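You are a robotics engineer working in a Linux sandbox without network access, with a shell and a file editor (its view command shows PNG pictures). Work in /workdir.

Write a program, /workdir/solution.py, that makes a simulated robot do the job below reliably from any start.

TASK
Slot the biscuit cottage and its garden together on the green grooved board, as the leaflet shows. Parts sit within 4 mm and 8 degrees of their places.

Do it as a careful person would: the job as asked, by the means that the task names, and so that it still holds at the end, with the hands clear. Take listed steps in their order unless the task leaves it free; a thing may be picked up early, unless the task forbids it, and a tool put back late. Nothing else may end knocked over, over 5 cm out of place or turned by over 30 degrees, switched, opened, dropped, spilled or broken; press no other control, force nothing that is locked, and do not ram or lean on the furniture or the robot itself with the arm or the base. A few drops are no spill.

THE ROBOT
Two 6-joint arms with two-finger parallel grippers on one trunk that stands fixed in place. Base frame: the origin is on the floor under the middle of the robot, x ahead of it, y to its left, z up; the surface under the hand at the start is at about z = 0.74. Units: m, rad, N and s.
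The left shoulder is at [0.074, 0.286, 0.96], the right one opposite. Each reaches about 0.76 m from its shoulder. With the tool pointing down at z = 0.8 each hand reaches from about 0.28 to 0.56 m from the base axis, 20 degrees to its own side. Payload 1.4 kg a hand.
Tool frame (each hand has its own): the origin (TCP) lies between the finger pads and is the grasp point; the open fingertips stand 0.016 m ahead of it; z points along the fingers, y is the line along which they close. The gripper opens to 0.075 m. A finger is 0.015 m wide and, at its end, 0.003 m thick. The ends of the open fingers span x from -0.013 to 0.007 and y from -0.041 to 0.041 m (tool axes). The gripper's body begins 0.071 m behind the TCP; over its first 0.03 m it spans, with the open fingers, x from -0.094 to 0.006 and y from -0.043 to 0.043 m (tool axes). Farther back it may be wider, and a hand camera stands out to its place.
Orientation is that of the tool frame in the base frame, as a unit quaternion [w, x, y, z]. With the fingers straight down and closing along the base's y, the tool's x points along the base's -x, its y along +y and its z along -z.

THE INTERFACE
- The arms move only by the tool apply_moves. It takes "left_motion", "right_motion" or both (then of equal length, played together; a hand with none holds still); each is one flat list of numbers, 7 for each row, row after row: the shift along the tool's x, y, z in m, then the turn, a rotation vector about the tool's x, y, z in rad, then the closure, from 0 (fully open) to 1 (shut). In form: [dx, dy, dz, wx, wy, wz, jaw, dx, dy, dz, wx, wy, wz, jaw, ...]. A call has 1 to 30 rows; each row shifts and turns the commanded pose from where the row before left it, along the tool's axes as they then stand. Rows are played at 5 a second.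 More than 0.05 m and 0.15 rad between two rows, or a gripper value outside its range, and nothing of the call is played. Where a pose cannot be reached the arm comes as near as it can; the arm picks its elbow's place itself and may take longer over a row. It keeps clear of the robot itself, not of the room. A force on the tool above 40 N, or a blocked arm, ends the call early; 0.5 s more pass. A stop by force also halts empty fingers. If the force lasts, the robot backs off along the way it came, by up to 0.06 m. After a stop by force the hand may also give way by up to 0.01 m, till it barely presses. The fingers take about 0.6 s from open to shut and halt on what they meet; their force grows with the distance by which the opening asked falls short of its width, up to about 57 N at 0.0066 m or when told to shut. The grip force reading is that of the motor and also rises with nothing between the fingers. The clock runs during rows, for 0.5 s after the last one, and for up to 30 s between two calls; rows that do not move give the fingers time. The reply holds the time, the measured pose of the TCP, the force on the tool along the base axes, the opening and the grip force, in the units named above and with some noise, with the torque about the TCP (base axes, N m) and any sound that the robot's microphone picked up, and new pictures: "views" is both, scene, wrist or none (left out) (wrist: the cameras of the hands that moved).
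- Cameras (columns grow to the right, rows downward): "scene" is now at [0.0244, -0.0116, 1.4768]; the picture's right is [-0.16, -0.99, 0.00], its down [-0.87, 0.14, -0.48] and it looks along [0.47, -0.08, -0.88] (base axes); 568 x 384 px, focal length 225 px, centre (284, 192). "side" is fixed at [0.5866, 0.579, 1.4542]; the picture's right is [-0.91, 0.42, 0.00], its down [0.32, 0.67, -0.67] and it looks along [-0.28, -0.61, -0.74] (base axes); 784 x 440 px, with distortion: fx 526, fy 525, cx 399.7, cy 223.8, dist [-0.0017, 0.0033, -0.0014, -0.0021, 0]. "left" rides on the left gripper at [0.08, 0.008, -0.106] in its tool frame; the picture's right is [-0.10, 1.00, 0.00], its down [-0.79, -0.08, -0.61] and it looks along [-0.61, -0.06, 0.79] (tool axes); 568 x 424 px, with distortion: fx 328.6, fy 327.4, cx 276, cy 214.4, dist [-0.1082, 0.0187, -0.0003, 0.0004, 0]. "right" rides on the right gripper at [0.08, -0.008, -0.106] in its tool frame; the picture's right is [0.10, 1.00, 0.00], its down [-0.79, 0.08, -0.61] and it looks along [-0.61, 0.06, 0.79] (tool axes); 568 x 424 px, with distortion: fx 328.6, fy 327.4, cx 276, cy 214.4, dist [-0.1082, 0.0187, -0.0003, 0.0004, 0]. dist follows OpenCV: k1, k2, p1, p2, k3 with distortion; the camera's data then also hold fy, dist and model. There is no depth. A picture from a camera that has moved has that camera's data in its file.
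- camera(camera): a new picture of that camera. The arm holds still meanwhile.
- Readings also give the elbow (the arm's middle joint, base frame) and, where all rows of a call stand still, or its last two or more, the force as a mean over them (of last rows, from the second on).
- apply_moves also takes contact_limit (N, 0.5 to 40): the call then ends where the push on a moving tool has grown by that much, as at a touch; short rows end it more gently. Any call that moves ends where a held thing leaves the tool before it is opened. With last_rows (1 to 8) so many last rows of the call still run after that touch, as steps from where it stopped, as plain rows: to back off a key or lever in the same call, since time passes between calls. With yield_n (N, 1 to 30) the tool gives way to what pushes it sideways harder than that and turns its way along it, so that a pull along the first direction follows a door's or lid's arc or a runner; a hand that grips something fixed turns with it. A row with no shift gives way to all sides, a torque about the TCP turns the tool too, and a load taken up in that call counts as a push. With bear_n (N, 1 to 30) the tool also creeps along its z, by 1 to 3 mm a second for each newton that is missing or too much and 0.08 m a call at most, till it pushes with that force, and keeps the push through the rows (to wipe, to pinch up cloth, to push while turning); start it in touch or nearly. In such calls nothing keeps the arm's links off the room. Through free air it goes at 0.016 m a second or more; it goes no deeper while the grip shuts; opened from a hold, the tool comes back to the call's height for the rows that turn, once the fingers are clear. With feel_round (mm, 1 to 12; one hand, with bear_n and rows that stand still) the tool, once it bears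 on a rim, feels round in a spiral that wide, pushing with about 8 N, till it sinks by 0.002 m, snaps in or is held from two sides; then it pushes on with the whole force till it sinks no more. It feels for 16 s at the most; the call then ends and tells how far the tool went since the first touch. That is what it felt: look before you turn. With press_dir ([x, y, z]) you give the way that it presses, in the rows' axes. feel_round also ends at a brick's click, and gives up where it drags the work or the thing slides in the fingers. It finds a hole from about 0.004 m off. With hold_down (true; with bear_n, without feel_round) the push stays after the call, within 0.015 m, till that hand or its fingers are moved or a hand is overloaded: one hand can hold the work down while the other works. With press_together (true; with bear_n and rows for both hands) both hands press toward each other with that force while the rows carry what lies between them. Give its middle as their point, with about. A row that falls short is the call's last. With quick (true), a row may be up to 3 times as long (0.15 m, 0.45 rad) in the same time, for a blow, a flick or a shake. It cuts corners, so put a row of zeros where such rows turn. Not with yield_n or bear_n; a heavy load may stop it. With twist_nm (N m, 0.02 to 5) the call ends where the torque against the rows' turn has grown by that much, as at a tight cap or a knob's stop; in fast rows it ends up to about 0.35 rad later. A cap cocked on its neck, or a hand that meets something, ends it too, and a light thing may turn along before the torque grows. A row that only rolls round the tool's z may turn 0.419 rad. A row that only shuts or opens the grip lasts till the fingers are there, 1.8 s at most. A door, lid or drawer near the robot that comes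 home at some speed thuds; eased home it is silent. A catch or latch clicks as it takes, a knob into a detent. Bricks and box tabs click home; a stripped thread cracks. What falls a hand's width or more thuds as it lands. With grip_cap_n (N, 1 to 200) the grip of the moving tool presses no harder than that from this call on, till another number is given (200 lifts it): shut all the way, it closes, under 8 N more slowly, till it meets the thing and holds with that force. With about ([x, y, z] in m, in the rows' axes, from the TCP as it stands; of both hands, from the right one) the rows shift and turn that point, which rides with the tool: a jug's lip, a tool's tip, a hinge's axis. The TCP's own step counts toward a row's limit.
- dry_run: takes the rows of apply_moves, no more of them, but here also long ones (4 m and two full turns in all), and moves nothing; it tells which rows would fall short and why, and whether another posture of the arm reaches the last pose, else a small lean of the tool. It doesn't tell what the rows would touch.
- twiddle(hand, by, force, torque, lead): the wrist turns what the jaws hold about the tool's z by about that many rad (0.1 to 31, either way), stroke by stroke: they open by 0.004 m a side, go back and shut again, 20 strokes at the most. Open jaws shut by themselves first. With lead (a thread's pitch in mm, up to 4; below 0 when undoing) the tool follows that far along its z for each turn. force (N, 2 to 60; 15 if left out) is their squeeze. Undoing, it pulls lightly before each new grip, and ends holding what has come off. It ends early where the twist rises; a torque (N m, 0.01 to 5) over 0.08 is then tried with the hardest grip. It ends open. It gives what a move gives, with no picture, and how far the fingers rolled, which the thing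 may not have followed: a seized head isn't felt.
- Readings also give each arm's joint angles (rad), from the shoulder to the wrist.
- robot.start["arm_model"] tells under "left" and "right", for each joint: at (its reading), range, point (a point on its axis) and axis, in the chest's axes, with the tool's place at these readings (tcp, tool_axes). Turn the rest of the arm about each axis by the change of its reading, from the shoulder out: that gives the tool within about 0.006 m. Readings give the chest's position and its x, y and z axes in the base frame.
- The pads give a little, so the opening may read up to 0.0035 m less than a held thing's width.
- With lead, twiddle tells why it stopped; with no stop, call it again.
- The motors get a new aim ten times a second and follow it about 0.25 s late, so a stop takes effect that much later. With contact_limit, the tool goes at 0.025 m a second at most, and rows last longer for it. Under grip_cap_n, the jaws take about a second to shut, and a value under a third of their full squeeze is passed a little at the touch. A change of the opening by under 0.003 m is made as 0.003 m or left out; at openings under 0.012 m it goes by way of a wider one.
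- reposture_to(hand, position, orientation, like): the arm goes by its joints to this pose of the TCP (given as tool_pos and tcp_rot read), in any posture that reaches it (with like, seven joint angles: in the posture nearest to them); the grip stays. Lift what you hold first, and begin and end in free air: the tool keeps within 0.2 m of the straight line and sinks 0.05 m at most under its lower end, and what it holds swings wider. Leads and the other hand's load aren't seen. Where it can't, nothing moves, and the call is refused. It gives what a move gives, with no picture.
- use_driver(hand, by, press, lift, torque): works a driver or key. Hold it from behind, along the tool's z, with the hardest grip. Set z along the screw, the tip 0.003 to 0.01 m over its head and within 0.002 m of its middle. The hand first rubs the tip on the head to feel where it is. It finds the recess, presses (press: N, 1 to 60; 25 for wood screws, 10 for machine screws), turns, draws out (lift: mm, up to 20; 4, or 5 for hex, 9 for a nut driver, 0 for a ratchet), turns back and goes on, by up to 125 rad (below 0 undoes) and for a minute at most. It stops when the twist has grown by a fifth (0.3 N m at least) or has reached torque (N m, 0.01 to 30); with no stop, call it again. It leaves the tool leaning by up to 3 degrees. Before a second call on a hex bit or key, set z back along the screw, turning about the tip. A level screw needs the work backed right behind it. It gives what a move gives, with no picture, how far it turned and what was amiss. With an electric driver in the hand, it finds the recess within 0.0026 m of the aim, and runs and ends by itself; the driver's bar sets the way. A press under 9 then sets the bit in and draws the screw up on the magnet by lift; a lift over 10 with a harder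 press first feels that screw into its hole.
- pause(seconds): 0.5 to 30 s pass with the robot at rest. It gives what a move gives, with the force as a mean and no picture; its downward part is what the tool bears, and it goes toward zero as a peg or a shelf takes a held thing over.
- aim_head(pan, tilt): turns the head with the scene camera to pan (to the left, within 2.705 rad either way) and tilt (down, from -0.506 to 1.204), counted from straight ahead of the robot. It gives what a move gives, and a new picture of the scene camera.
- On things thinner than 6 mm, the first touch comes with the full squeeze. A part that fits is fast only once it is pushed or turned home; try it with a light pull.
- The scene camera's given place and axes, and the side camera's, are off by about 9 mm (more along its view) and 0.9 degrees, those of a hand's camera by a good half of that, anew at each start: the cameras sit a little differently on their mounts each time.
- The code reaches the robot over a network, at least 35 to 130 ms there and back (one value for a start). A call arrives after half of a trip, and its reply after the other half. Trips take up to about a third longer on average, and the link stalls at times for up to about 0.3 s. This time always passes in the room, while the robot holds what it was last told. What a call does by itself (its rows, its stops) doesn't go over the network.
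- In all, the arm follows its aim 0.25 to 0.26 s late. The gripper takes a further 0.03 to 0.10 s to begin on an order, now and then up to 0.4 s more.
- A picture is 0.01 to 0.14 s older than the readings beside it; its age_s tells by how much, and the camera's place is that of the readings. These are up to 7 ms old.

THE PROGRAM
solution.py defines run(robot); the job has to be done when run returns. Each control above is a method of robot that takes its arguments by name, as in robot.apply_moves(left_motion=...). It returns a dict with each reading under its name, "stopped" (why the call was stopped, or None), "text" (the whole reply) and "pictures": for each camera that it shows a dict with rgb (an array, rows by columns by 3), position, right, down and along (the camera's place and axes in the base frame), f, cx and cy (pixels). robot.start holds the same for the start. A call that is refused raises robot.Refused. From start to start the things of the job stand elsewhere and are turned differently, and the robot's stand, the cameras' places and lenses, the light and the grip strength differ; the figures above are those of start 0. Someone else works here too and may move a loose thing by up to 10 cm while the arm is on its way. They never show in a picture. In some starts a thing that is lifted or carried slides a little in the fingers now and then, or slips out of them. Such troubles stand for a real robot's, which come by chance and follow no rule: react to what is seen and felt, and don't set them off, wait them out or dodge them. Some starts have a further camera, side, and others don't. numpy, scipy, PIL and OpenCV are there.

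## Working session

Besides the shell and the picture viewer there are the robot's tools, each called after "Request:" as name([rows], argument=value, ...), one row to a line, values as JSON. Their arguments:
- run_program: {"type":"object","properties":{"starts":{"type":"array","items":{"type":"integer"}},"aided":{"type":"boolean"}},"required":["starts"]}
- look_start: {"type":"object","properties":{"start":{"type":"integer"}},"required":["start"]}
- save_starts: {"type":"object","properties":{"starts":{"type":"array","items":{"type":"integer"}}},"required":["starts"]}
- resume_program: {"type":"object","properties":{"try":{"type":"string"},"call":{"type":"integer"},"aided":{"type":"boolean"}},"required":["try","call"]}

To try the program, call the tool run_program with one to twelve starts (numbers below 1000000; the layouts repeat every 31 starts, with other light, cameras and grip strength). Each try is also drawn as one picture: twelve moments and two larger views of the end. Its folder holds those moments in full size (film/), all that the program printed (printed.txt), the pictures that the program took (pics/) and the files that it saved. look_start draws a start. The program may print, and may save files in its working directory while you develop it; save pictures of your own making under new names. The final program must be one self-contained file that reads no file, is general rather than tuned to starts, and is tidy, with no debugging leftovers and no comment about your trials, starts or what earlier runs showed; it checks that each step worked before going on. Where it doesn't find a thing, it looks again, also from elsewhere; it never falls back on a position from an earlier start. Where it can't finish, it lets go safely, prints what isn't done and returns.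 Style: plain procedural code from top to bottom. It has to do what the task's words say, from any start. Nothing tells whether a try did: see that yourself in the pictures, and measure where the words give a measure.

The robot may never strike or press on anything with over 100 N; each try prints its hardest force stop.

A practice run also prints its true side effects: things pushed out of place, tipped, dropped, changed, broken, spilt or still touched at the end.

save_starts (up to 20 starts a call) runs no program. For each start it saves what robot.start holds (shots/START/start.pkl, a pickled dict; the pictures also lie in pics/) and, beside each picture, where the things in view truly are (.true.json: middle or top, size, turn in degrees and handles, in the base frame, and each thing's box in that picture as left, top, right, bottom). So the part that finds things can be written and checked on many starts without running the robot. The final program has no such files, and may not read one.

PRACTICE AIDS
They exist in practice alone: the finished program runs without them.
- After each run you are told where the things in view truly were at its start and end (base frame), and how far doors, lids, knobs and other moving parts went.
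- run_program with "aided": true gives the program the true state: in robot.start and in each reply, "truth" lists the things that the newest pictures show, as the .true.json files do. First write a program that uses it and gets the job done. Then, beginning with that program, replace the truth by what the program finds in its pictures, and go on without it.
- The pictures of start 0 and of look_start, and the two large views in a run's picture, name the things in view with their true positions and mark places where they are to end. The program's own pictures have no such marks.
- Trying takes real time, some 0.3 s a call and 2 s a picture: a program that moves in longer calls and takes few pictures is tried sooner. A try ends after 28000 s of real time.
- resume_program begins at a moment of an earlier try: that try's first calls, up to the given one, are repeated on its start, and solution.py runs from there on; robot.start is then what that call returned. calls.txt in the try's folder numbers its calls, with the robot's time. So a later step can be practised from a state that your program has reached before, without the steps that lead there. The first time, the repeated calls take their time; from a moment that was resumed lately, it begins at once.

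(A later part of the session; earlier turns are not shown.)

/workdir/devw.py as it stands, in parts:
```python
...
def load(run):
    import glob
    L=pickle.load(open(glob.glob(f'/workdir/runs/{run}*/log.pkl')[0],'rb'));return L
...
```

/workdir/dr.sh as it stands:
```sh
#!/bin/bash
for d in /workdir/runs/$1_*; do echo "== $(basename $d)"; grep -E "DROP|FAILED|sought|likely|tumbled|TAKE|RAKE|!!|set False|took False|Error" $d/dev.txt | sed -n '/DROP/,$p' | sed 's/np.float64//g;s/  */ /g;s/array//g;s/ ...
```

View /workdir/runs/072_start150/film.png

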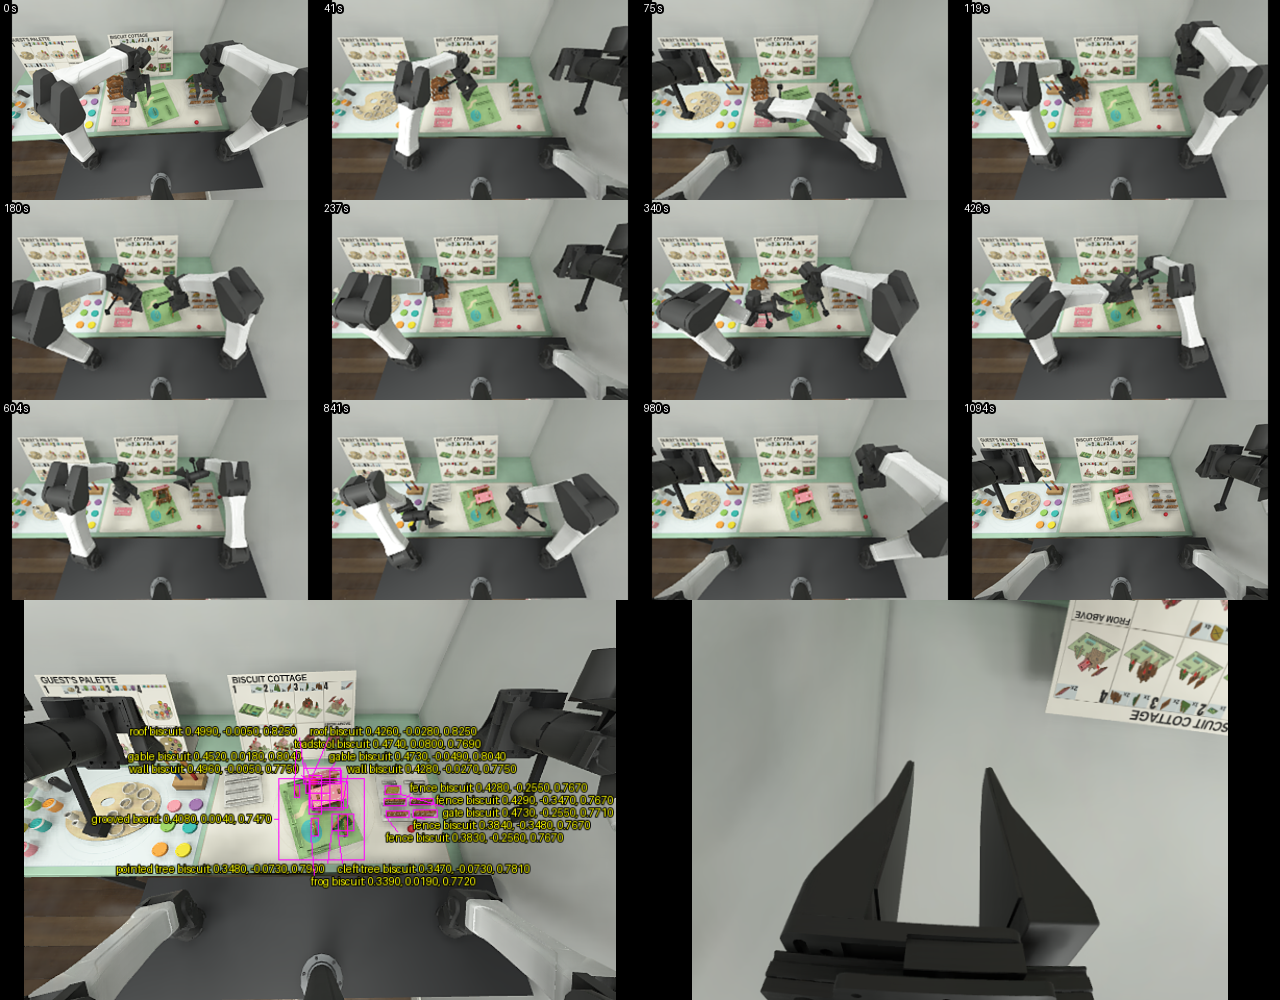

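```bash
cd /workdir; cat v/pics.py; python3 v/pics.py 072_start150 135 136 137 141 2>&1 | tail -3; awk '$1>=519 && $1<=545' runs/072_start150/plays.txt | sed 's/  */ /g' | cut -c1-200
```

```text
import cv2,numpy as np,glob,sys
ims=[]
for n in sys.argv[2:]:
    f=glob.glob(f'/workdir/runs/{sys.argv[1]}*/pics/{int(n):03d}_*.png')[0];im=cv2.imread(f);im=im if 'scene' in f else im[::-1,::-1];im=cv2.resize(im,(500,374)).copy();cv2.putText(im,f.split('/')[-1][:-4],(5,20),0,.7,(0,255,255),2);ims.append(im)
while len(ims)%3: ims.append(ims[0]*0)
cv2.imwrite('/workdir/v/o.png',np.vstack([np.hstack(ims[i:i+3]) for i in range(0,len(ims),3)]))
    f=glob.glob(f'/workdir/runs/{sys.argv[1]}*/pics/{int(n):03d}_*.png')[0];im=cv2.imread(f);im=im if 'scene' in f else im[::-1,::-1];im=cv2.resize(im,(500,374)).copy();cv2.putText(im,f.split('/')[-1][:-4],(5,20),0,.7,(0,255,255),2);ims.append(im)
      ~~~~~~~~~~~~~~~~~~~~~~~~~~~~~~~~~~~~~~~~~~~~~~~~~~~~~~~~~~~~~~~~~~^^^
IndexError: list index out of range
519 r t 986.5 pos [ 315.9 -388.8 792.6] lead [-1.9 -2.5 0.8] [-0.3 0. 0.2] dq [ -7. -7. 13. -11. -6. -12.] q [ 0.17 0.39 2.51 0.26 -0.6 -1.72] F [-0.3, -0.5, -0.2] 30.4 0.1
521 r t 987.6 pos [ 312.9 -390.7 791.9] lead [-1.4 -3.3 2.4] [-0.4 -0.3 0.1] dq [ -9. -13. 14. -11. -9. -13.] q [ 0.16 0.39 2.53 0.25 -0.6 -1.73] F [0.9, 0.5, -1.3] 30.4 0.1
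522 r t 989.4 pos [ 315.5 -408. 775.5] lead [-2.7 -2.8 0.3] [-0.5 0.4 0. ] dq [ -8. -1. 9. -6. -8. -10.] q [ 0.09 0.46 2.56 0.08 -0.61 -1.81] F [-0.8, 1.5, 1.0] 30.4 0.0
523 r t 990.7 pos [ 313.7 -415.8 762.3] lead [-1.8 -3.1 0.6] [-0.2 0.1 0.2] dq [-12. -5. 11. -14. -2. -18.] q [ 0.06 0.53 2.56 0.01 -0.62 -1.85] F [0.2, 0.5, 1.5] 30.4 0.0
524 r t 992.1 pos [ 313.5 -416.6 762.6] lead [-1.6 -2.3 0.3] [-0.2 0.1 0.2] dq [ -8. -3. 11. -15. -4. -14.] q [ 0.06 0.52 2.56 0.01 -0.61 -1.85] F [0.8, 0.8, -0.1] 24.6 5.0
525 r t 993.1 pos [ 313.5 -416.7 762.6] lead [-1.6 -2.2 0.3] [-0.2 0.1 0.2] dq [ -7. -3. 11. -14. -4. -14.] q [ 0.05 0.52 2.56 0.01 -0.61 -1.85] F [0.2, 1.7, 0.2] 24.6 4.7
526 r t 994.6 pos [ 314. -417.1 782.9] lead [-2.2 -1.8 1.8] [-0.3 0.2 0.2] dq [ -5. -11. 10. -1. -4. -10.] q [ 0.05 0.43 2.56 0.1 -0.61 -1.86] F [1.3, 0.8, -0.8] 24.6 4.2
527 r t 998.7 pos [ 330. -280.9 771.9] lead [-2.8 -3.1 -0.5] [-0.1 0.1 0.3] dq [ -4. -6. 20. -18. -2. -10.] q [ 0.57 0.54 2.4 0.32 -0.59 -1.55] F [-0.7, -2.3, 1.1] 24.6 4.7
529 r t 1001.3 pos [ 328.2 -282.2 764.8] lead [-4.7 -4. -2.6] [-0.3 0.4 0.3] dq [ -3. 3. 24. -23. -3. -9.] q [ 0.56 0.55 2.42 0.28 -0.58 -1.56] F [-0.2, -0.5, 0.7] 24.6 4.3
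530 r t 1002.5 pos [ 325.8 -283.7 760.5] lead [-2.9 -2.3 -0.4] [-0.1 -0. 0.4] dq [ -0. -5. 20. -18. -3. -8.] q [ 0.56 0.57 2.42 0.27 -0.58 -1.56] F [-0.2, -0.8, 0.4] 24.6 4.4
531 r t 1003.5 pos [ 326.7 -283.2 759.9] lead [-3.3 -2.1 -0.6] [-0. -0.2 0.4] dq [ 1. -6. 23. -23. -3. -6.] q [ 0.56 0.58 2.42 0.27 -0.58 -1.56] F [-0.3, 0.9, 0.8] 24.6 4.1
532 r t 1004.6 pos [ 328. -284.1 759.1] lead [-5. -1.1 -5.2] [0.6 0.4 0.2] dq [ 1. 7. 22. -31. 13. -5.] q [ 0.56 0.59 2.42 0.25 -0.59 -1.56] F [-0.3, 1.3, 5.0] 24.6 4.2
533 r t 1005.7 pos [ 328.5 -284.2 758. ] lead [-6.6 0.3 -9.4] [ 1.6 1.3 -0.2] dq [ -1. 14. 17. -29. 36. -3.] q [ 0.57 0.6 2.42 0.24 -0.6 -1.56] F [-1.0, 0.2, 6.7] 24.6 4.5
534 r t 1006.7 pos [ 330.1 -284.5 758.8] lead [-1.6 0.3 -0.8] [ 0.3 -0.1 0.1] dq [ 3. -3. 10. -12. 3. 0.] q [ 0.56 0.6 2.41 0.25 -0.61 -1.56] F [-1.8, -1.2, 1.1] 24.6 4.9
536 r t 1008.0 pos [ 330.7 -284.6 763.2] lead [-2.2 0.4 2. ] [ 0.3 -0.1 0.2] dq [ 5. -16. 13. -1. 3. 1.] q [ 0.56 0.58 2.41 0.27 -0.61 -1.56] F [-0.3, 0.2, -2.4] 24.6 5.0
538 r t 1010.5 pos [ 327.4 -283.2 762.7] lead [-3.8 0.2 -0.4] [0.2 0.1 0.2] dq [ 8. -6. 16. -8. 4. 4.] q [ 0.57 0.58 2.42 0.27 -0.6 -1.54] F [0.7, 0.1, -0.2] 24.6 4.8
539 r t 1011.5 pos [ 326.1 -282.1 761.8] lead [-4.1 -1. -1.8] [-0.1 0.2 0.2] dq [ 5. 2. 15. -11. 2. 3.] q [ 0.58 0.58 2.42 0.26 -0.6 -1.53] F [0.5, -0.3, 0.9] 24.6 4.6
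540 r t 1012.4 pos [ 324.7 -283.2 759.3] lead [-3. -1.1 -0.8] [-0. 0.2 0.1] dq [ 2. -2. 12. -8. 1. 0.] q [ 0.58 0.59 2.42 0.26 -0.6 -1.53] F [0.4, 1.2, 0.9] 24.6 4.9
541 r t 1013.4 pos [ 324.7 -283.6 758.8] lead [-1.9 -0.9 -1.2] [0. 0.1 0. ] dq [ 1. 1. 8. -9. 1. -0.] q [ 0.58 0.59 2.43 0.25 -0.6 -1.54] F [-0.8, -0.1, 1.5] 24.6 5.5
542 r t 1014.3 pos [ 325.2 -284. 758.3] lead [-1.3 -0.2 -1.7] [ 0.2 -0. 0. ] dq [ 1. 3. 6. -11. 2. 1.] q [ 0.57 0.6 2.42 0.25 -0.6 -1.54] F [-1.0, -0.7, 4.1] 24.6 4.6
543 r t 1015.3 pos [ 326.4 -283.2 758.6] lead [-1.9 -0.3 -2.9] [ 0.2 -0.1 0.1] dq [ 2. 7. 10. -20. 2. 0.] q [ 0.57 0.6 2.42 0.26 -0.6 -1.53] F [-1.6, -1.5, 3.2] 24.6 5.2
544 r t 1016.4 pos [ 327.9 -283.8 757.7] lead [-3.9 0.2 -7.4] [ 0.8 0.6 -0.1] dq [ 1. 18. 10. -26. 18. 1.] q [ 0.58 0.61 2.42 0.24 -0.62 -1.54] F [-2.2, -1.6, 7.5] 24.6 4.5
545 r t 1017.4 pos [ 330. -283.1 758.9] lead [-2.1 -0.7 -1.2] [0.2 0.1 0.1] dq [ 1. -1. 10. -11. 3. -1.] q [ 0.58 0.61 2.41 0.25 -0.62 -1.54] F [-0.8, -0.3, 0.1] 24.6 4.4
```

```bash
cd /workdir; awk '$1>=1395' runs/072_start156/dev.txt | sed 's/np.float64//g;s/  */ /g' | grep -v "reach True" | cut -c1-190 | head -120; echo; awk '$1>=715' runs/072_start157/dev.txt | sed 's/np.float64//g;s/  */ /g' | grep -v "reach True" | cut -c1-190 | head -60
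```

```text
1398 squeezed 7.7 10.2
1401 took True 0.0077 10.2 call 613
1419 travel right True [ 0.574 -0.015 0.807] lead [7.6 5. 8.7] [-0.8 0.5 0.3] call 615
1431 travel left True [0.33 0.344 1.154] lead [ 3.6 -0. -0.5] [-0.1 0.4 -0.3] call 616
1431 travel left False [0.33 0.344 1.154] lead [ 3.6 -0. -0.5] [-0.1 0.4 -0.3] call 616
1443 travel left True [ 0.434 -0.014 0.947] lead [-0.4 -1.7 1.1] [-0.2 -0.1 -0. ] call 617
1443 watch left True dist 350.0
1445 pic 169 left board 0.72 rel 1.1 own [0.1 0. 0. ] [-0. 0. 0.1] 
1445 pic 169 left fence 2 0.72 rel 16.3 own [-12. -0.2 -10. ] [-0.3 20. -0.1] 
1448 pic 170 right board 0.69 rel 1.5 own [-0.4 -0.1 -0. ] [-0. -0. -0.] 
1448 pic 170 right fence 2 0.56 rel 0.4 own [0.1 0.3 0.2] [-0.4 -0.5 0.4] 
1448 set False fence 2 misfit [21.5 19.2] pre call 619 t 1078.6
1476 travel left True [0.327 0.344 1.153] lead [0.4 0. 0.2] [0.6 0.4 0.1] call 620
1487 travel right True [ 0.292 -0.207 0.804] lead [ 0.5 -0.3 0.6] [ 0.2 -0.2 -0.3] call 622
1499 travel left True [ 0.366 -0.091 0.893] lead [-1.8 3.2 1.5] [-0.2 -0.3 0.4] call 624
1499 watch left True dist 321.0
1501 pic 171 left fence 2 0.87 rel 2.7 own [-0.4 0. 0.2] [ 0.1 0.2 -0. ] 
1502 pic 172 right fence 2 0.72 rel 0.2 own [ 0.1 -0. -0.1] [ 0. -0. -0.1] 
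1503 line True 12.6/0.6/1 6.6/0.6/0
1504 lower True 6.6/0.6/0 1.0/0.8/0
1506 pic 173 left fence 2 0.86 rel 0.8 own [-0.1 0. -0.4] [ 0.1 0.2 -0. ] 
1510 pic 174 left fence 2 0.33 rel 0.0 own [0. 0. 0.] [0. 0. 0.] 
1517 travel right True [ 0.258 -0.225 0.837] lead [-0.4 -0.2 0.8] [-0.1 -0.2 0. ] call 635
1517 watch right True dist 222.0
1518 pic 175 right fence 2 0.34 rel 0.0 own [0. 0. 0.] [0. 0. 0.] 
1524 travel right True [ 0.344 -0.302 1.15 ] lead [-1.1 -1.8 -0.6] [ 0.4 -0. -0.2] call 637
1525 travel left True [ 0.356 -0.11 0.856] lead [1.3 2.8 0.4] [-0.5 -0.2 -0.1] call 638
1525 watch left True dist 288.0
1526 pic 176 left fence 2 0.31 rel 0.0 own [0. 0. 0.] [0. 0. 0.] 
1530 travel right True [ 0.26 -0.231 0.835] lead [ 0.6 -0.6 1.5] [-0.2 0.2 0.4] call 640
1530 watch right True dist 219.0
1537 travel left True [0.329 0.344 1.152] lead [ 0.9 -0.5 -1.1] [ 0. 0.4 -0.1] call 642
1542 travel right True [ 0.266 -0.247 0.843] lead [ 0.2 -0.9 1.9] [ 0.1 -0. -0. ] call 644
1542 watch right True dist 229.0
1543 pic 177 right fence 2 0.33 rel 0.0 own [0. 0. 0.] [0. 0. 0.] 
1548 travel right True [ 0.344 -0.304 1.149] lead [-1.4 0.1 -1.1] [ 0. -0.4 0.2] call 646
1553 travel left True [ 0.263 -0.128 0.829] lead [0.4 2.7 0.2] [-0.1 0.2 -0.3] call 648
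1553 watch left True dist 242.0
1554 pic 178 left fence 2 0.36 rel 0.0 own [0. 0. 0.] [0. 0. 0.] 
1554 SEEK fence 2 [ 292. -205. 751.] call 649
1558 travel left True [0.329 0.344 1.15 ] lead [-0.2 -0.1 -1.6] [0. 0. 0.2] call 650
1559 sight fence 2 [(0.66, 315.0, -197.0), (0.65, 279.0, -197.0)]
1563 travel right True [ 0.299 -0.187 0.841] lead [ 0.1 -0.5 2.4] [0.2 0.1 0.1] call 652
1563 watch right True dist 220.0
1564 pic 180 right fence 2 0.23 rel 0.0 own [0. 0. 0.] [0. 0. 0.] 
1569 watch left False dist 687.0
1574 travel right True [ 0.304 -0.181 0.826] lead [-0.8 -0. 0.7] [0.6 0.2 0.4] call 654
1574 watch right True dist 199.0
1575 pic 181 right fence 2 0.12 rel 0.0 own [0. 0. 0.] [0. 0. 0.] 
1580 watch left False dist 682.0
1585 travel right True [ 0.268 -0.227 0.983] lead [ 0.5 2.3 -0. ] [-0.3 -0.2 -0.3] call 656
1587 pic 182 right board 0.68 rel 0.9 own [ 0.1 -0.1 -0. ] [ 0. -0. 0.1] 
1587 pic 182 right house rack None rel 0.0 own [0. 0. 0.] [0. 0. 0.] 
1587 pic 182 right garden rack 0.7 rel 1.7 own [-0.3 1.2 0. ] [-0. 0. -0.1] 
1591 travel right True [ 0.27 -0.133 0.924] lead [-0.5 -0.2 0.5] [ 0.3 -0.2 0.3] call 658
1592 pic 183 right board 0.72 rel 3.0 own [-0.1 -0. 0. ] [0. 0. 0.1] 
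1592 pic 183 right house rack None rel 0.0 own [0. 0. 0.] [0. 0. 0.] 
1592 pic 183 right garden rack 0.77 rel 0.6 own [ 0.2 -0.1 0. ] [-0. 0. -0.] 
1596 travel right True [ 0.257 -0.229 0.942] lead [-0.4 1. 0.5] [-0.4 0.2 0. ] call 660
1596 pic 184 right board 0.73 rel 2.3 own [ 0. -0.1 -0. ] [0. 0. 0.] 
1596 pic 184 right house rack None rel 0.0 own [0. 0. 0.] [0. 0. 0.] 
1596 pic 184 right garden rack 0.73 rel 0.1 own [-0.1 -0. 0. ] [-0. -0. 0.] 
1601 likely []
1601 tumbled False fence 2 [400. 0. 19.] tilt 0 None
1608 travel right True [ 0.277 -0.195 0.959] lead [-1.6 -0.8 2.5] [0. 0.1 0. ] call 663
1609 sight fence 2 [(0.46, 280.0, -193.0), (0.45, 313.0, -196.0)]
1614 travel right True [ 0.294 -0.219 0.832] lead [0.6 1.2 0.3] [-0.2 0.5 0.2] call 665
1614 watch right True dist 206.0
1616 pic 186 right fence 2 0.32 rel 0.0 own [0. 0. 0.] [0. 0. 0.] 
1623 travel right True [ 0.346 -0.304 1.15 ] lead [ 0.4 -0.1 -1.9] [0.4 0.2 0. ] call 667
1630 travel left True [ 0.298 -0.124 0.812] lead [-0.8 -1. 0.7] [ 0. -0.3 0.2] call 669
1630 watch left True dist 228.0
1631 pic 187 left fence 2 0.17 rel 0.0 own [0. 0. 0.] [0. 0. 0.] 
1640 travel left True [0.328 0.343 1.15 ] lead [-0.8 0.7 -1.1] [0.1 0. 0. ] call 672
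1643 travel right True [ 0.272 -0.228 0.844] lead [1.1 0.2 1.6] [-0. 0.3 0.1] call 673
1643 watch right True dist 234.0
1645 pic 188 right fence 2 0.16 rel 0.0 own [0. 0. 0.] [0. 0. 0.] 
1650 travel right True [ 0.345 -0.304 1.149] lead [-0.7 -0.2 -1.4] [ 0.2 -0.1 -0.1] call 675
1654 travel left True [ 0.327 -0.147 0.864] lead [-1.6 1.1 2.7] [-0.4 0.4 -0.4] call 676
1654 watch left True dist 264.0
1655 pic 189 left fence 2 0.34 rel 0.0 own [0. 0. 0.] [0. 0. 0.] 
1661 travel left True [0.327 0.341 1.152] lead [-0.1 2.3 0.9] [-0. -0.2 0.1] call 678
1664 travel right True [ 0.307 -0.228 0.966] lead [ 1.2 -1.1 1.4] [0.3 0.5 0.6] call 679
1664 sight fence 2 [(0.37, 273.0, -194.0), (0.37, 305.0, -197.0)]
1668 travel right True [ 0.282 -0.218 0.841] lead [-0.1 -1.1 0.9] [ 0.2 -0.1 -0.2] call 681
1668 watch right True dist 225.0
1669 pic 191 right fence 2 0.19 rel 0.0 own [0. 0. 0.] [0. 0. 0.] 
1672 watch left False dist 678.0
1676 travel right True [ 0.274 -0.206 0.82 ] lead [0.8 1.2 1.5] [-0.3 0.3 0.4] call 683
1676 watch right True dist 213.0
1677 pic 192 right fence 2 0.12 rel 0.0 own [0. 0. 0.] [0. 0. 0.] 
1684 travel right True [ 0.343 -0.303 1.15 ] lead [-0.6 -0.7 -0.1] [ 0.2 -0.3 -0.1] call 685
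1687 travel left True [ 0.258 -0.104 0.859] lead [0.6 1.6 0.9] [-0.4 0.3 -0. ] call 686
1687 watch left True dist 281.0
1687 pic 193 left fence 2 0.11 rel 0.0 own [0. 0. 0.] [0. 0. 0.] 
1691 travel right True [ 0.496 -0.215 0.959] lead [1.3 0.3 1.3] [0.5 0.3 0.2] call 688
1692 sight fence 2 []
1695 travel right True [ 0.278 -0.338 0.96 ] lead [ 0.5 0.7 -0.3] [ 0. 0.3 -0.5] call 690
1696 sight fence 2 [(0.32, 201.0, -348.0), (0.31, 168.0, -348.0)]
1706 travel right True [ 0.228 -0.317 0.825] lead [-0.9 1.6 0.8] [-0.4 0.1 0.1] call 692
1706 watch right True dist 219.0
1707 pic 196 right fence 2 0.0 rel 0.0 own [0. 0. 0.] [0. 0. 0.] 
1708 watch left False dist 347.0
1717 travel right True [ 0.214 -0.332 0.864] lead [0.4 2.2 0.8] [-0.6 0. -0. ] call 694
1717 watch right True dist 243.0
1718 pic 197 right fence 2 0.0 rel 0.0 own [0. 0. 0.] [0. 0. 0.] 
1719 watch left False dist 346.0
1722 travel left True [0.28 0.033 0.95 ] lead [ 1. -0.3 -4.3] [0.4 0.6 0.3] call 696
1723 sight fence 2 []
1730 travel right True [ 0.51 -0.352 0.946] lead [ 1. -1.5 -2.4] [0.3 0.3 0.3] call 699
1731 sight fence 2 []
1736 travel left True [0.483 0.03 0.953] lead [-0.1 0.3 0.7] [-0. 0.3 0.6] call 702
1737 sight fence 2 []
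1740 travel left True [0.291 0.213 0.962] lead [ 2.1 -2. -0.7] [0.1 0.1 0.1] call 704
1741 sight fence 2 []
1743 travel right True [ 0.582 -0.353 0.906] lead [ 1.8 -2.5 -2.5] [0.5 0. 0.4] call 706
1744 sight fence 2 []
1749 travel left True [0.476 0.267 0.957] lead [ 0.4 -2.3 -0.5] [-0.1 0.2 -0. ] call 709
1750 sight fence 2 []
1750 sought False fence 2 [400. 0. 0.]

 715 pic 72 right roof 2 0.22 rel 0.0 own [0. 0. 0.] [0. 0. 0.] 
 724 travel right True [ 0.311 -0.307 1.152] lead [ 1. -1.3 -0.3] [-0.1 0.6 -0.1] call 279
 728 travel left True [0.235 0.355 0.823] lead [-1.4 -1. 0.7] [ 0.4 -0.1 -0.2] call 280
 728 watch left True dist 252.0
 729 pic 73 left roof 2 0.31 rel 0.0 own [0. 0. 0.] [0. 0. 0.] 
 729 SEEK roof 2 [248. 259. 740.] call 281
 732 travel left True [0.324 0.335 1.148] lead [-4.2 -0.2 -1.8] [-0.5 -0.4 0.1] call 282
 733 sight roof 2 [(0.66, 282.0, 329.0), (0.65, 282.0, 338.0)]
 736 travel left True [0.257 0.329 0.823] lead [-0.4 0.4 -1. ] [-0. 0. -0.3] call 284
 736 watch left True dist 214.0
 738 pic 75 left roof 2 0.09 rel 0.0 own [0. 0. 0.] [0. 0. 0.] 
 739 watch right False dist 769.0
 742 travel left True [0.281 0.352 0.822] lead [-0.9 -0.2 -2. ] [ 0. -0.3 -0.2] call 286
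 742 watch left True dist 203.0
 743 pic 76 left roof 2 0.09 rel 0.0 own [0. 0. 0.] [0. 0. 0.] 
 744 watch right False dist 776.0
 747 travel left True [0.233 0.314 0.974] lead [ 1.6 -1.1 -3.8] [0.3 0.2 0.1] call 288
 748 pic 77 left board 0.81 rel 5.1 own [-0.4 -0.2 -0. ] [-0. -0. 0.] 
 748 pic 77 left house rack 0.95 rel 2.8 own [-0.3 -1.9 -0. ] [-0. 0. -0.7] 
 748 pic 77 left garden rack None rel 0.0 own [0. 0. 0.] [0. 0. 0.] 
 752 travel right True [0.277 0.135 0.922] lead [ 0.8 -0.2 -0.1] [-0.2 0.4 0.1] call 290
 752 pic 78 right board 0.71 rel 2.8 own [-0.2 -0.2 -0. ] [-0. 0. -0.] 
 753 pic 78 right house rack 0.94 rel 1.7 own [ 0.9 0. -0. ] [0. 0. 0.] 
 753 pic 78 right garden rack None rel 0.0 own [0. 0. 0.] [0. 0. 0.] 
 759 travel left True [0.241 0.356 0.967] lead [-0.8 -0.8 -1.4] [-0.1 0. -0.2] call 293
 761 pic 79 left board 0.63 rel 5.8 own [-0.1 -0. -0. ] [-0. 0. -0.] 
 762 pic 79 left house rack 0.91 rel 2.1 own [-1.1 0.1 -0. ] [0. 0. 0.] 
 762 pic 79 left garden rack None rel 0.0 own [0. 0. 0.] [0. 0. 0.] 
 770 likely [(2.4, 278.0, 346.0, 745.0, 1), (2.39, 278.0, 347.0, 745.0, 179)]
 779 travel left True [0.259 0.346 0.822] lead [ 1.2 -0.5 -0.1] [-0.2 0.4 -0.6] call 296
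 779 watch left True dist 207.0
 780 pic 80 left roof 2 0.88 rel 3.7 own [-2. -2. -0.4] [-0.5 0.2 1.7] 
 785 travel left True [0.325 0.336 1.148] lead [-4. -1.2 -2.1] [ 0. -0. 0.3] call 298
 786 travel right True [0.266 0.26 0.855] lead [-0.7 -1. 0.5] [-0.1 0.2 0.2] call 299
 786 watch right True dist 282.0
 787 pic 81 right roof 2 0.86 rel 5.0 own [-0.4 0.2 0.9] [ 0.4 -0.2 0.1] 
 787 tumbled True roof 2 [277. 347. 745.] tilt 1 None
 787 sought True roof 2 [277. 347. 741.]
 787 took False 0.0745 0.1 call 300
 787 TAKE roof 1 left edge-42 at [-10. 0. 16.] tilt 0 cost 1.5 to board [-10. 36.] call 300
 791 travel right True [ 0.311 -0.305 1.155] lead [ 1.7 -2.3 -0.5] [-0. 0.8 -0.1] call 301
 795 travel left True [0.361 0.22 0.786] lead [ 0.3 -0.2 -0.4] [ 0.1 -0.2 -0.4] call 302
 796 pic 82 left roof 1 0.99 rel 0.8 own [-0.2 -0.2 -0. ] [ 0. -0. -0.1] 
 801 squeezed 56.3 9.4
 803 took True 0.0563 9.3 call 309
 812 travel left True [ 0.445 -0.025 0.854] lead [-2.4 1.5 1.5] [-0.4 0.2 0.2] call 311
 815 watch right False dist 511.0
 818 pic 83 left board 0.61 rel 1.1 own [-0. -0.1 0. ] [-0. -0. 0.] 
 818 pic 83 left roof 1 0.91 rel 2.5 own [ 2.2 -0.3 -0.9] [-0.3 -0.3 0.3] 
 821 pic 84 left board 0.62 rel 0.5 own [ 0.1 -0.1 0. ] [-0. 0. 0.] 
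 823 pic 85 left board 0.64 rel 0.5 own [ 0. -0. 0.] [-0. 0. 0.] 
 826 pic 86 left board 0.65 rel 0.6 own [ 0. -0. 0.] [-0. 0. 0.] 
 828 pic 87 left board 0.62 rel 0.7 own [ 0. -0. 0.] [-0. 0. 0.] 
 828 line True 22.9/2.6/-1 18.8/1.5/-2 15.5/1.9/-4 13.5/2.3/-7 15.9/0.6/-8
 835 lower True 15.9/0.6/-8 12.0/1.0/-6 4.6/1.1/-8 1.2/0.7/-6 1.2/1.0/-3
 839 pic 88 left board 0.69 rel 1.7 own [ 0.5 -0.3 0. ] [-0. 0. 0.3] 
 839 pic 88 left roof 1 0.92 rel 0.1 own [-0. 0.1 -0. ] [0.1 0.6 0. ] 
 845 pic 89 left board 0.72 rel 1.7 own [ 0.9 -0.1 0. ] [-0. 0. 0.1] 
 845 pic 89 left roof 1 0.92 rel 0.2 own [0.1 0. 0.1] [ 0.6 -0. 0.1] 
 845 set True roof 1 misfit [0.2 0.6] pre -0.2/1.5/-0 call 329 t 665.8
```

```bash
cd /workdir; ls runs/072_start156/pics | sed -n '165,182p' | tr '\n' ' '; ls runs/072_start157/pics | sed -n '70,95p' | tr '\n' ' '; ls runs/072_start150/pics | tail -12 | tr '\n' ' '; awk '$1>=1365 && $1<1400' runs/072_start156/dev.txt | sed 's/np.float64//g;s/  */ /g' | cut -c1-190; awk '$1>=612 && $1<=634' runs/072_start156/plays.txt | sed 's/  */ /g' | cut -c1-200
```

```text
255_left.json 255_left.png 260_right.json 260_right.png 265_right.json 265_right.png 266_left.json 266_left.png 268_left.json 268_left.png 270_left.json 270_left.png 275_right.json 275_right.png 278_right.json 278_right.png 280_right.json 280_right.png 119_left.png 121_left.json 121_left.png 123_left.json 123_left.png 125_left.json 125_left.png 130_right.json 130_right.png 134_right.json 134_right.png 136_left.json 136_left.png 150_right.json 150_right.png 151_left.json 151_left.png 153_left.json 153_left.png 155_left.json 155_left.png 157_left.json 157_left.png 159_left.json 159_left.png 161_left.json 576_right.json 576_right.png 583_right.json 583_right.png 585_right.json 585_right.png 610_right.json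 610_right.png 612_right.json 612_right.png 621_right.json 621_right.png 1374 TAKE fence 2 right face-49 at [-17. 0. 30.] tilt 0 cost 2.3 to board [132. -40.] call 601
1386 travel right True [ 0.343 -0.304 1.147] lead [-3.1 0.2 -1.6] [-0.1 -0.7 -0.3] call 603
1392 travel right True [ 0.382 -0.325 0.819] lead [ 1.1 -0.6 0.9] [-0.1 -0.2 0.2] call 607
1393 pic 168 right garden rack 0.79 rel 2.3 own [-0.7 -0.2 -0. ] [-0. -0. 0.] 
1394 reach True [0.5 0.1 0.2] [0. 0.1 0.1] call 609
1395 reach True [ 0.5 -0.5 0.4] [0.2 0. 0.1] call 610
1396 reach True [ 0.2 -0.2 -0.4] [-0.1 -0.2 0. ] call 611
1398 squeezed 7.7 10.2
612 r t 1055.6 pos [ 370.6 -325.5 780.5] lead [ 0.1 -0.2 -0.9] [-0.1 -0.2 -0. ] dq [ 0. 2. 2. -6. -2. 1.] q [ 0.23 0.6 2.04 0.77 -0.83 1.9 ] F [1.9, 0.7, 0.3] 7.7 10.2
613 r t 1057.2 pos [ 368.9 -325.8 797.2] lead [1.6 0. 4.3] [-0.1 -0.4 -0.1] dq [ 0. -9. -6. 13. -3. 4.] q [ 0.23 0.55 2.03 0.83 -0.83 1.9 ] F [-0.5, -1.2, -0.7] 7.7 10.2
615 r t 1069.7 pos [566.1 -13.1 812.6] lead [ -4.1 1.3 -11.8] [-0.6 0.7 0.4] dq [ 6. 16. 9. -8. -5. -3.] q [ 0.36 1.18 0.79 0.82 0.81 -1.22] F [5.2, 0.7, 2.5] 7.7 10.1
616 l t 1073.9 pos [ 320.5 331.9 1142. ] lead [-2.5 0. -2.6] [-0.2 0.4 0.3] dq [ 2. -7. 10. 4. 1. -4.] q [ 0.19 -0.55 1.8 0.96 -0.15 0.13] F [-0.2, -0.6, 2.0] 74.5 0.1
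617 l t 1078.6 pos [427.1 -13.7 942.8] lead [ 1.6 -1.2 -0.5] [ 0.2 -0. 0.1] dq [ -1. 12. -17. 8. 3. -2.] q [-0.74 0.59 1.22 1.01 0.33 -1.22] F [-1.5, 1.9, -1.2] 74.5 0.0
620 l t 1087.5 pos [ 318.1 332.4 1140.8] lead [-0.1 0. -0.5] [-0.3 0.4 -0.5] dq [ 9. 6. -6. 8. -16. 8.] q [ 0.19 -0.57 1.82 0.95 -0.13 0.12] F [0.9, -0.8, 0.2] 74.5 0.1
622 r t 1095.8 pos [ 285.7 -211.5 804.2] lead [ 0.3 0.2 -0.7] [ 0.2 -0.3 0. ] dq [-2. 2. 4. -9. 4. -3.] q [-0.04 0.22 2.49 0.53 0.85 -1.82] F [-0.6, 0.6, 0.5] 7.7 10.3
624 l t 1104.6 pos [363.8 -92.3 885.5] lead [-0.3 -3.9 0.6] [-0.3 -0.1 -0.4] dq [ -4. 7. -11. -0. -3. 2.] q [-0.88 0.5 1.66 0.54 -0.33 1.77] F [-1.6, 1.6, -0.9] 74.5 0.1
627 r t 1106.0 pos [ 286.4 -213.8 798.5] lead [ 0.1 0.5 -0.5] [ 0.6 -0.1 -0. ] dq [-4. 7. 1. -3. 10. -8.] q [-0.05 0.24 2.5 0.51 0.85 -1.84] F [0.6, 1.5, 1.0] 7.7 10.0
628 r t 1107.2 pos [ 285.7 -215.9 793. ] lead [ 0.7 0.8 -0.5] [ 0.6 -0.2 -0.2] dq [-3. 6. 2. -9. 10. -1.] q [-0.06 0.27 2.5 0.5 0.85 -1.86] F [-1.4, 0.9, 0.6] 7.7 9.7
629 r t 1108.2 pos [ 285.5 -215.7 792.6] lead [ 0.2 -0.2 0.4] [ 0.2 0. -0.1] dq [-3. 1. -2. 4. 3. -3.] q [-0.06 0.27 2.5 0.5 0.85 -1.85] F [0.0, 0.1, 0.0] 7.7 10.1
631 r t 1109.3 pos [ 285.5 -215.6 792.6] lead [ 0.2 -0.3 0.4] [ 0.2 0. -0.1] dq [-3. 1. -2. 5. 3. -4.] q [-0.06 0.27 2.5 0.5 0.85 -1.85] F [0.0, 0.2, -0.6] 15.7 0.0
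632 r t 1111.4 pos [ 283.5 -206.8 819.6] lead [1. 0.9 1.9] [ 0.4 -0. -0. ] dq [-1. -0. -6. 7. 8. -2.] q [-0.02 0.15 2.49 0.58 0.85 -1.79] F [-1.2, -1.1, -1.7] 15.7 0.0
634 r t 1118.6 pos [ 249.4 -231.4 837.1] lead [-0. -0.9 -2. ] [-0. 0.2 -0.2] dq [-5. 9. 2. -7. 0. -2.] q [ 0.02 -0.11 2.58 0.48 0.35 0.2 ] F [-0.2, 0.0, 1.5] 15.7 0.0
```

```bash
cd /workdir; ls runs/072_start156/pics/*.png | awk -F/ '{print $NF}' | sort -n | awk -F_ '$1>600' | tr '\n' ' '; echo; ls runs/072_start157/pics/*.png | awk -F/ '{print $NF}' | sort -n | awk -F_ '$1>270' | tr '\n' ' '; echo;  ls runs/072_start150/pics/*.png | awk -F/ '{print $NF}' | sort -n | awk -F_ '$1>490' | tr '\n' ' '
```

```text
601_left.png 602_right.png 604_right.png 606_right.png 608_right.png 610_right.png 615_left.png 618_left.png 621_right.png 637_left.png 638_right.png 640_right.png 642_right.png 644_right.png 649_left.png 652_left.png 660_right.png 670_left.png 671_right.png 678_left.png 679_right.png 683_left.png 686_left.png 689_right.png 692_left.png 698_right.png 703_left.png 705_scene.png 707_right.png 709_right.png 711_right.png 713_right.png 715_right.png 718_right.png 720_right.png 725_left.png 729_right.png 732_left.png 735_right.png 737_right.png 739_right.png 743_left.png 745_right.png 747_right.png 749_right.png 751_right.png 753_left.png 756_right.png 759_left.png 761_left.png 764_right.png 767_left.png 
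282_right.png 283_left.png 285_left.png 303_right.png 304_right.png 305_left.png 308_right.png 311_left.png 315_right.png 318_right.png 322_left.png 324_scene.png 326_left.png 328_left.png 330_left.png 332_right.png 335_left.png 339_left.png 342_right.png 345_left.png 355_left.png 357_left.png 359_left.png 361_left.png 363_left.png 369_left.png 372_left.png 
499_left.png 500_right.png 502_right.png 504_right.png 510_left.png 511_left.png 512_right.png 515_left.png 517_right.png 527_left.png 528_right.png 530_right.png 532_right.png 539_left.png 542_left.png 547_right.png 563_right.png 568_right.png 576_right.png 583_right.png 585_right.png 610_right.png 612_right.png 621_right.png 
```

```bash
cd /workdir; cat > v/lp.py <<'E'
"""lp.py RUN n1 n2..: pictures by their index in log.pkl"""
import cv2,numpy as np,glob,sys,pickle
sys.path.insert(0,'/workdir')
L=pickle.load(open(glob.glob(f'/workdir/runs/{sys.argv[1]}*/log.pkl')[0],'rb'));ims=[]
for n in sys.argv[2:]:
    e=L[int(n)];im=cv2.imdecode(e['pic']['rgb'],1)[...,::-1];im=im if e['camera']=='scene' else im[::-1,::-1]
    im=cv2.resize(im,(500,374)).copy();cv2.putText(im,n+e['camera'],(5,20),0,.7,(0,255,255),2);ims.append(im)
while len(ims)%3: ims.append(ims[0]*0)
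cv2.imwrite('/workdir/v/o.png',np.vstack([np.hstack(ims[i:i+3]) for i in range(0,len(ims),3)]))
E
python3 v/lp.py 072_start156 168 169 170 171 173 174 175 176 182; cp v/o.png v/o1.png; python3 v/lp.py 072_start157 73 74 75 77 80 81; cp v/o.png v/o2.png;  python3 v/lp.py 072_start150 135 136 137; cp v/o.png v/o3.png
```

```text
(no output)
```

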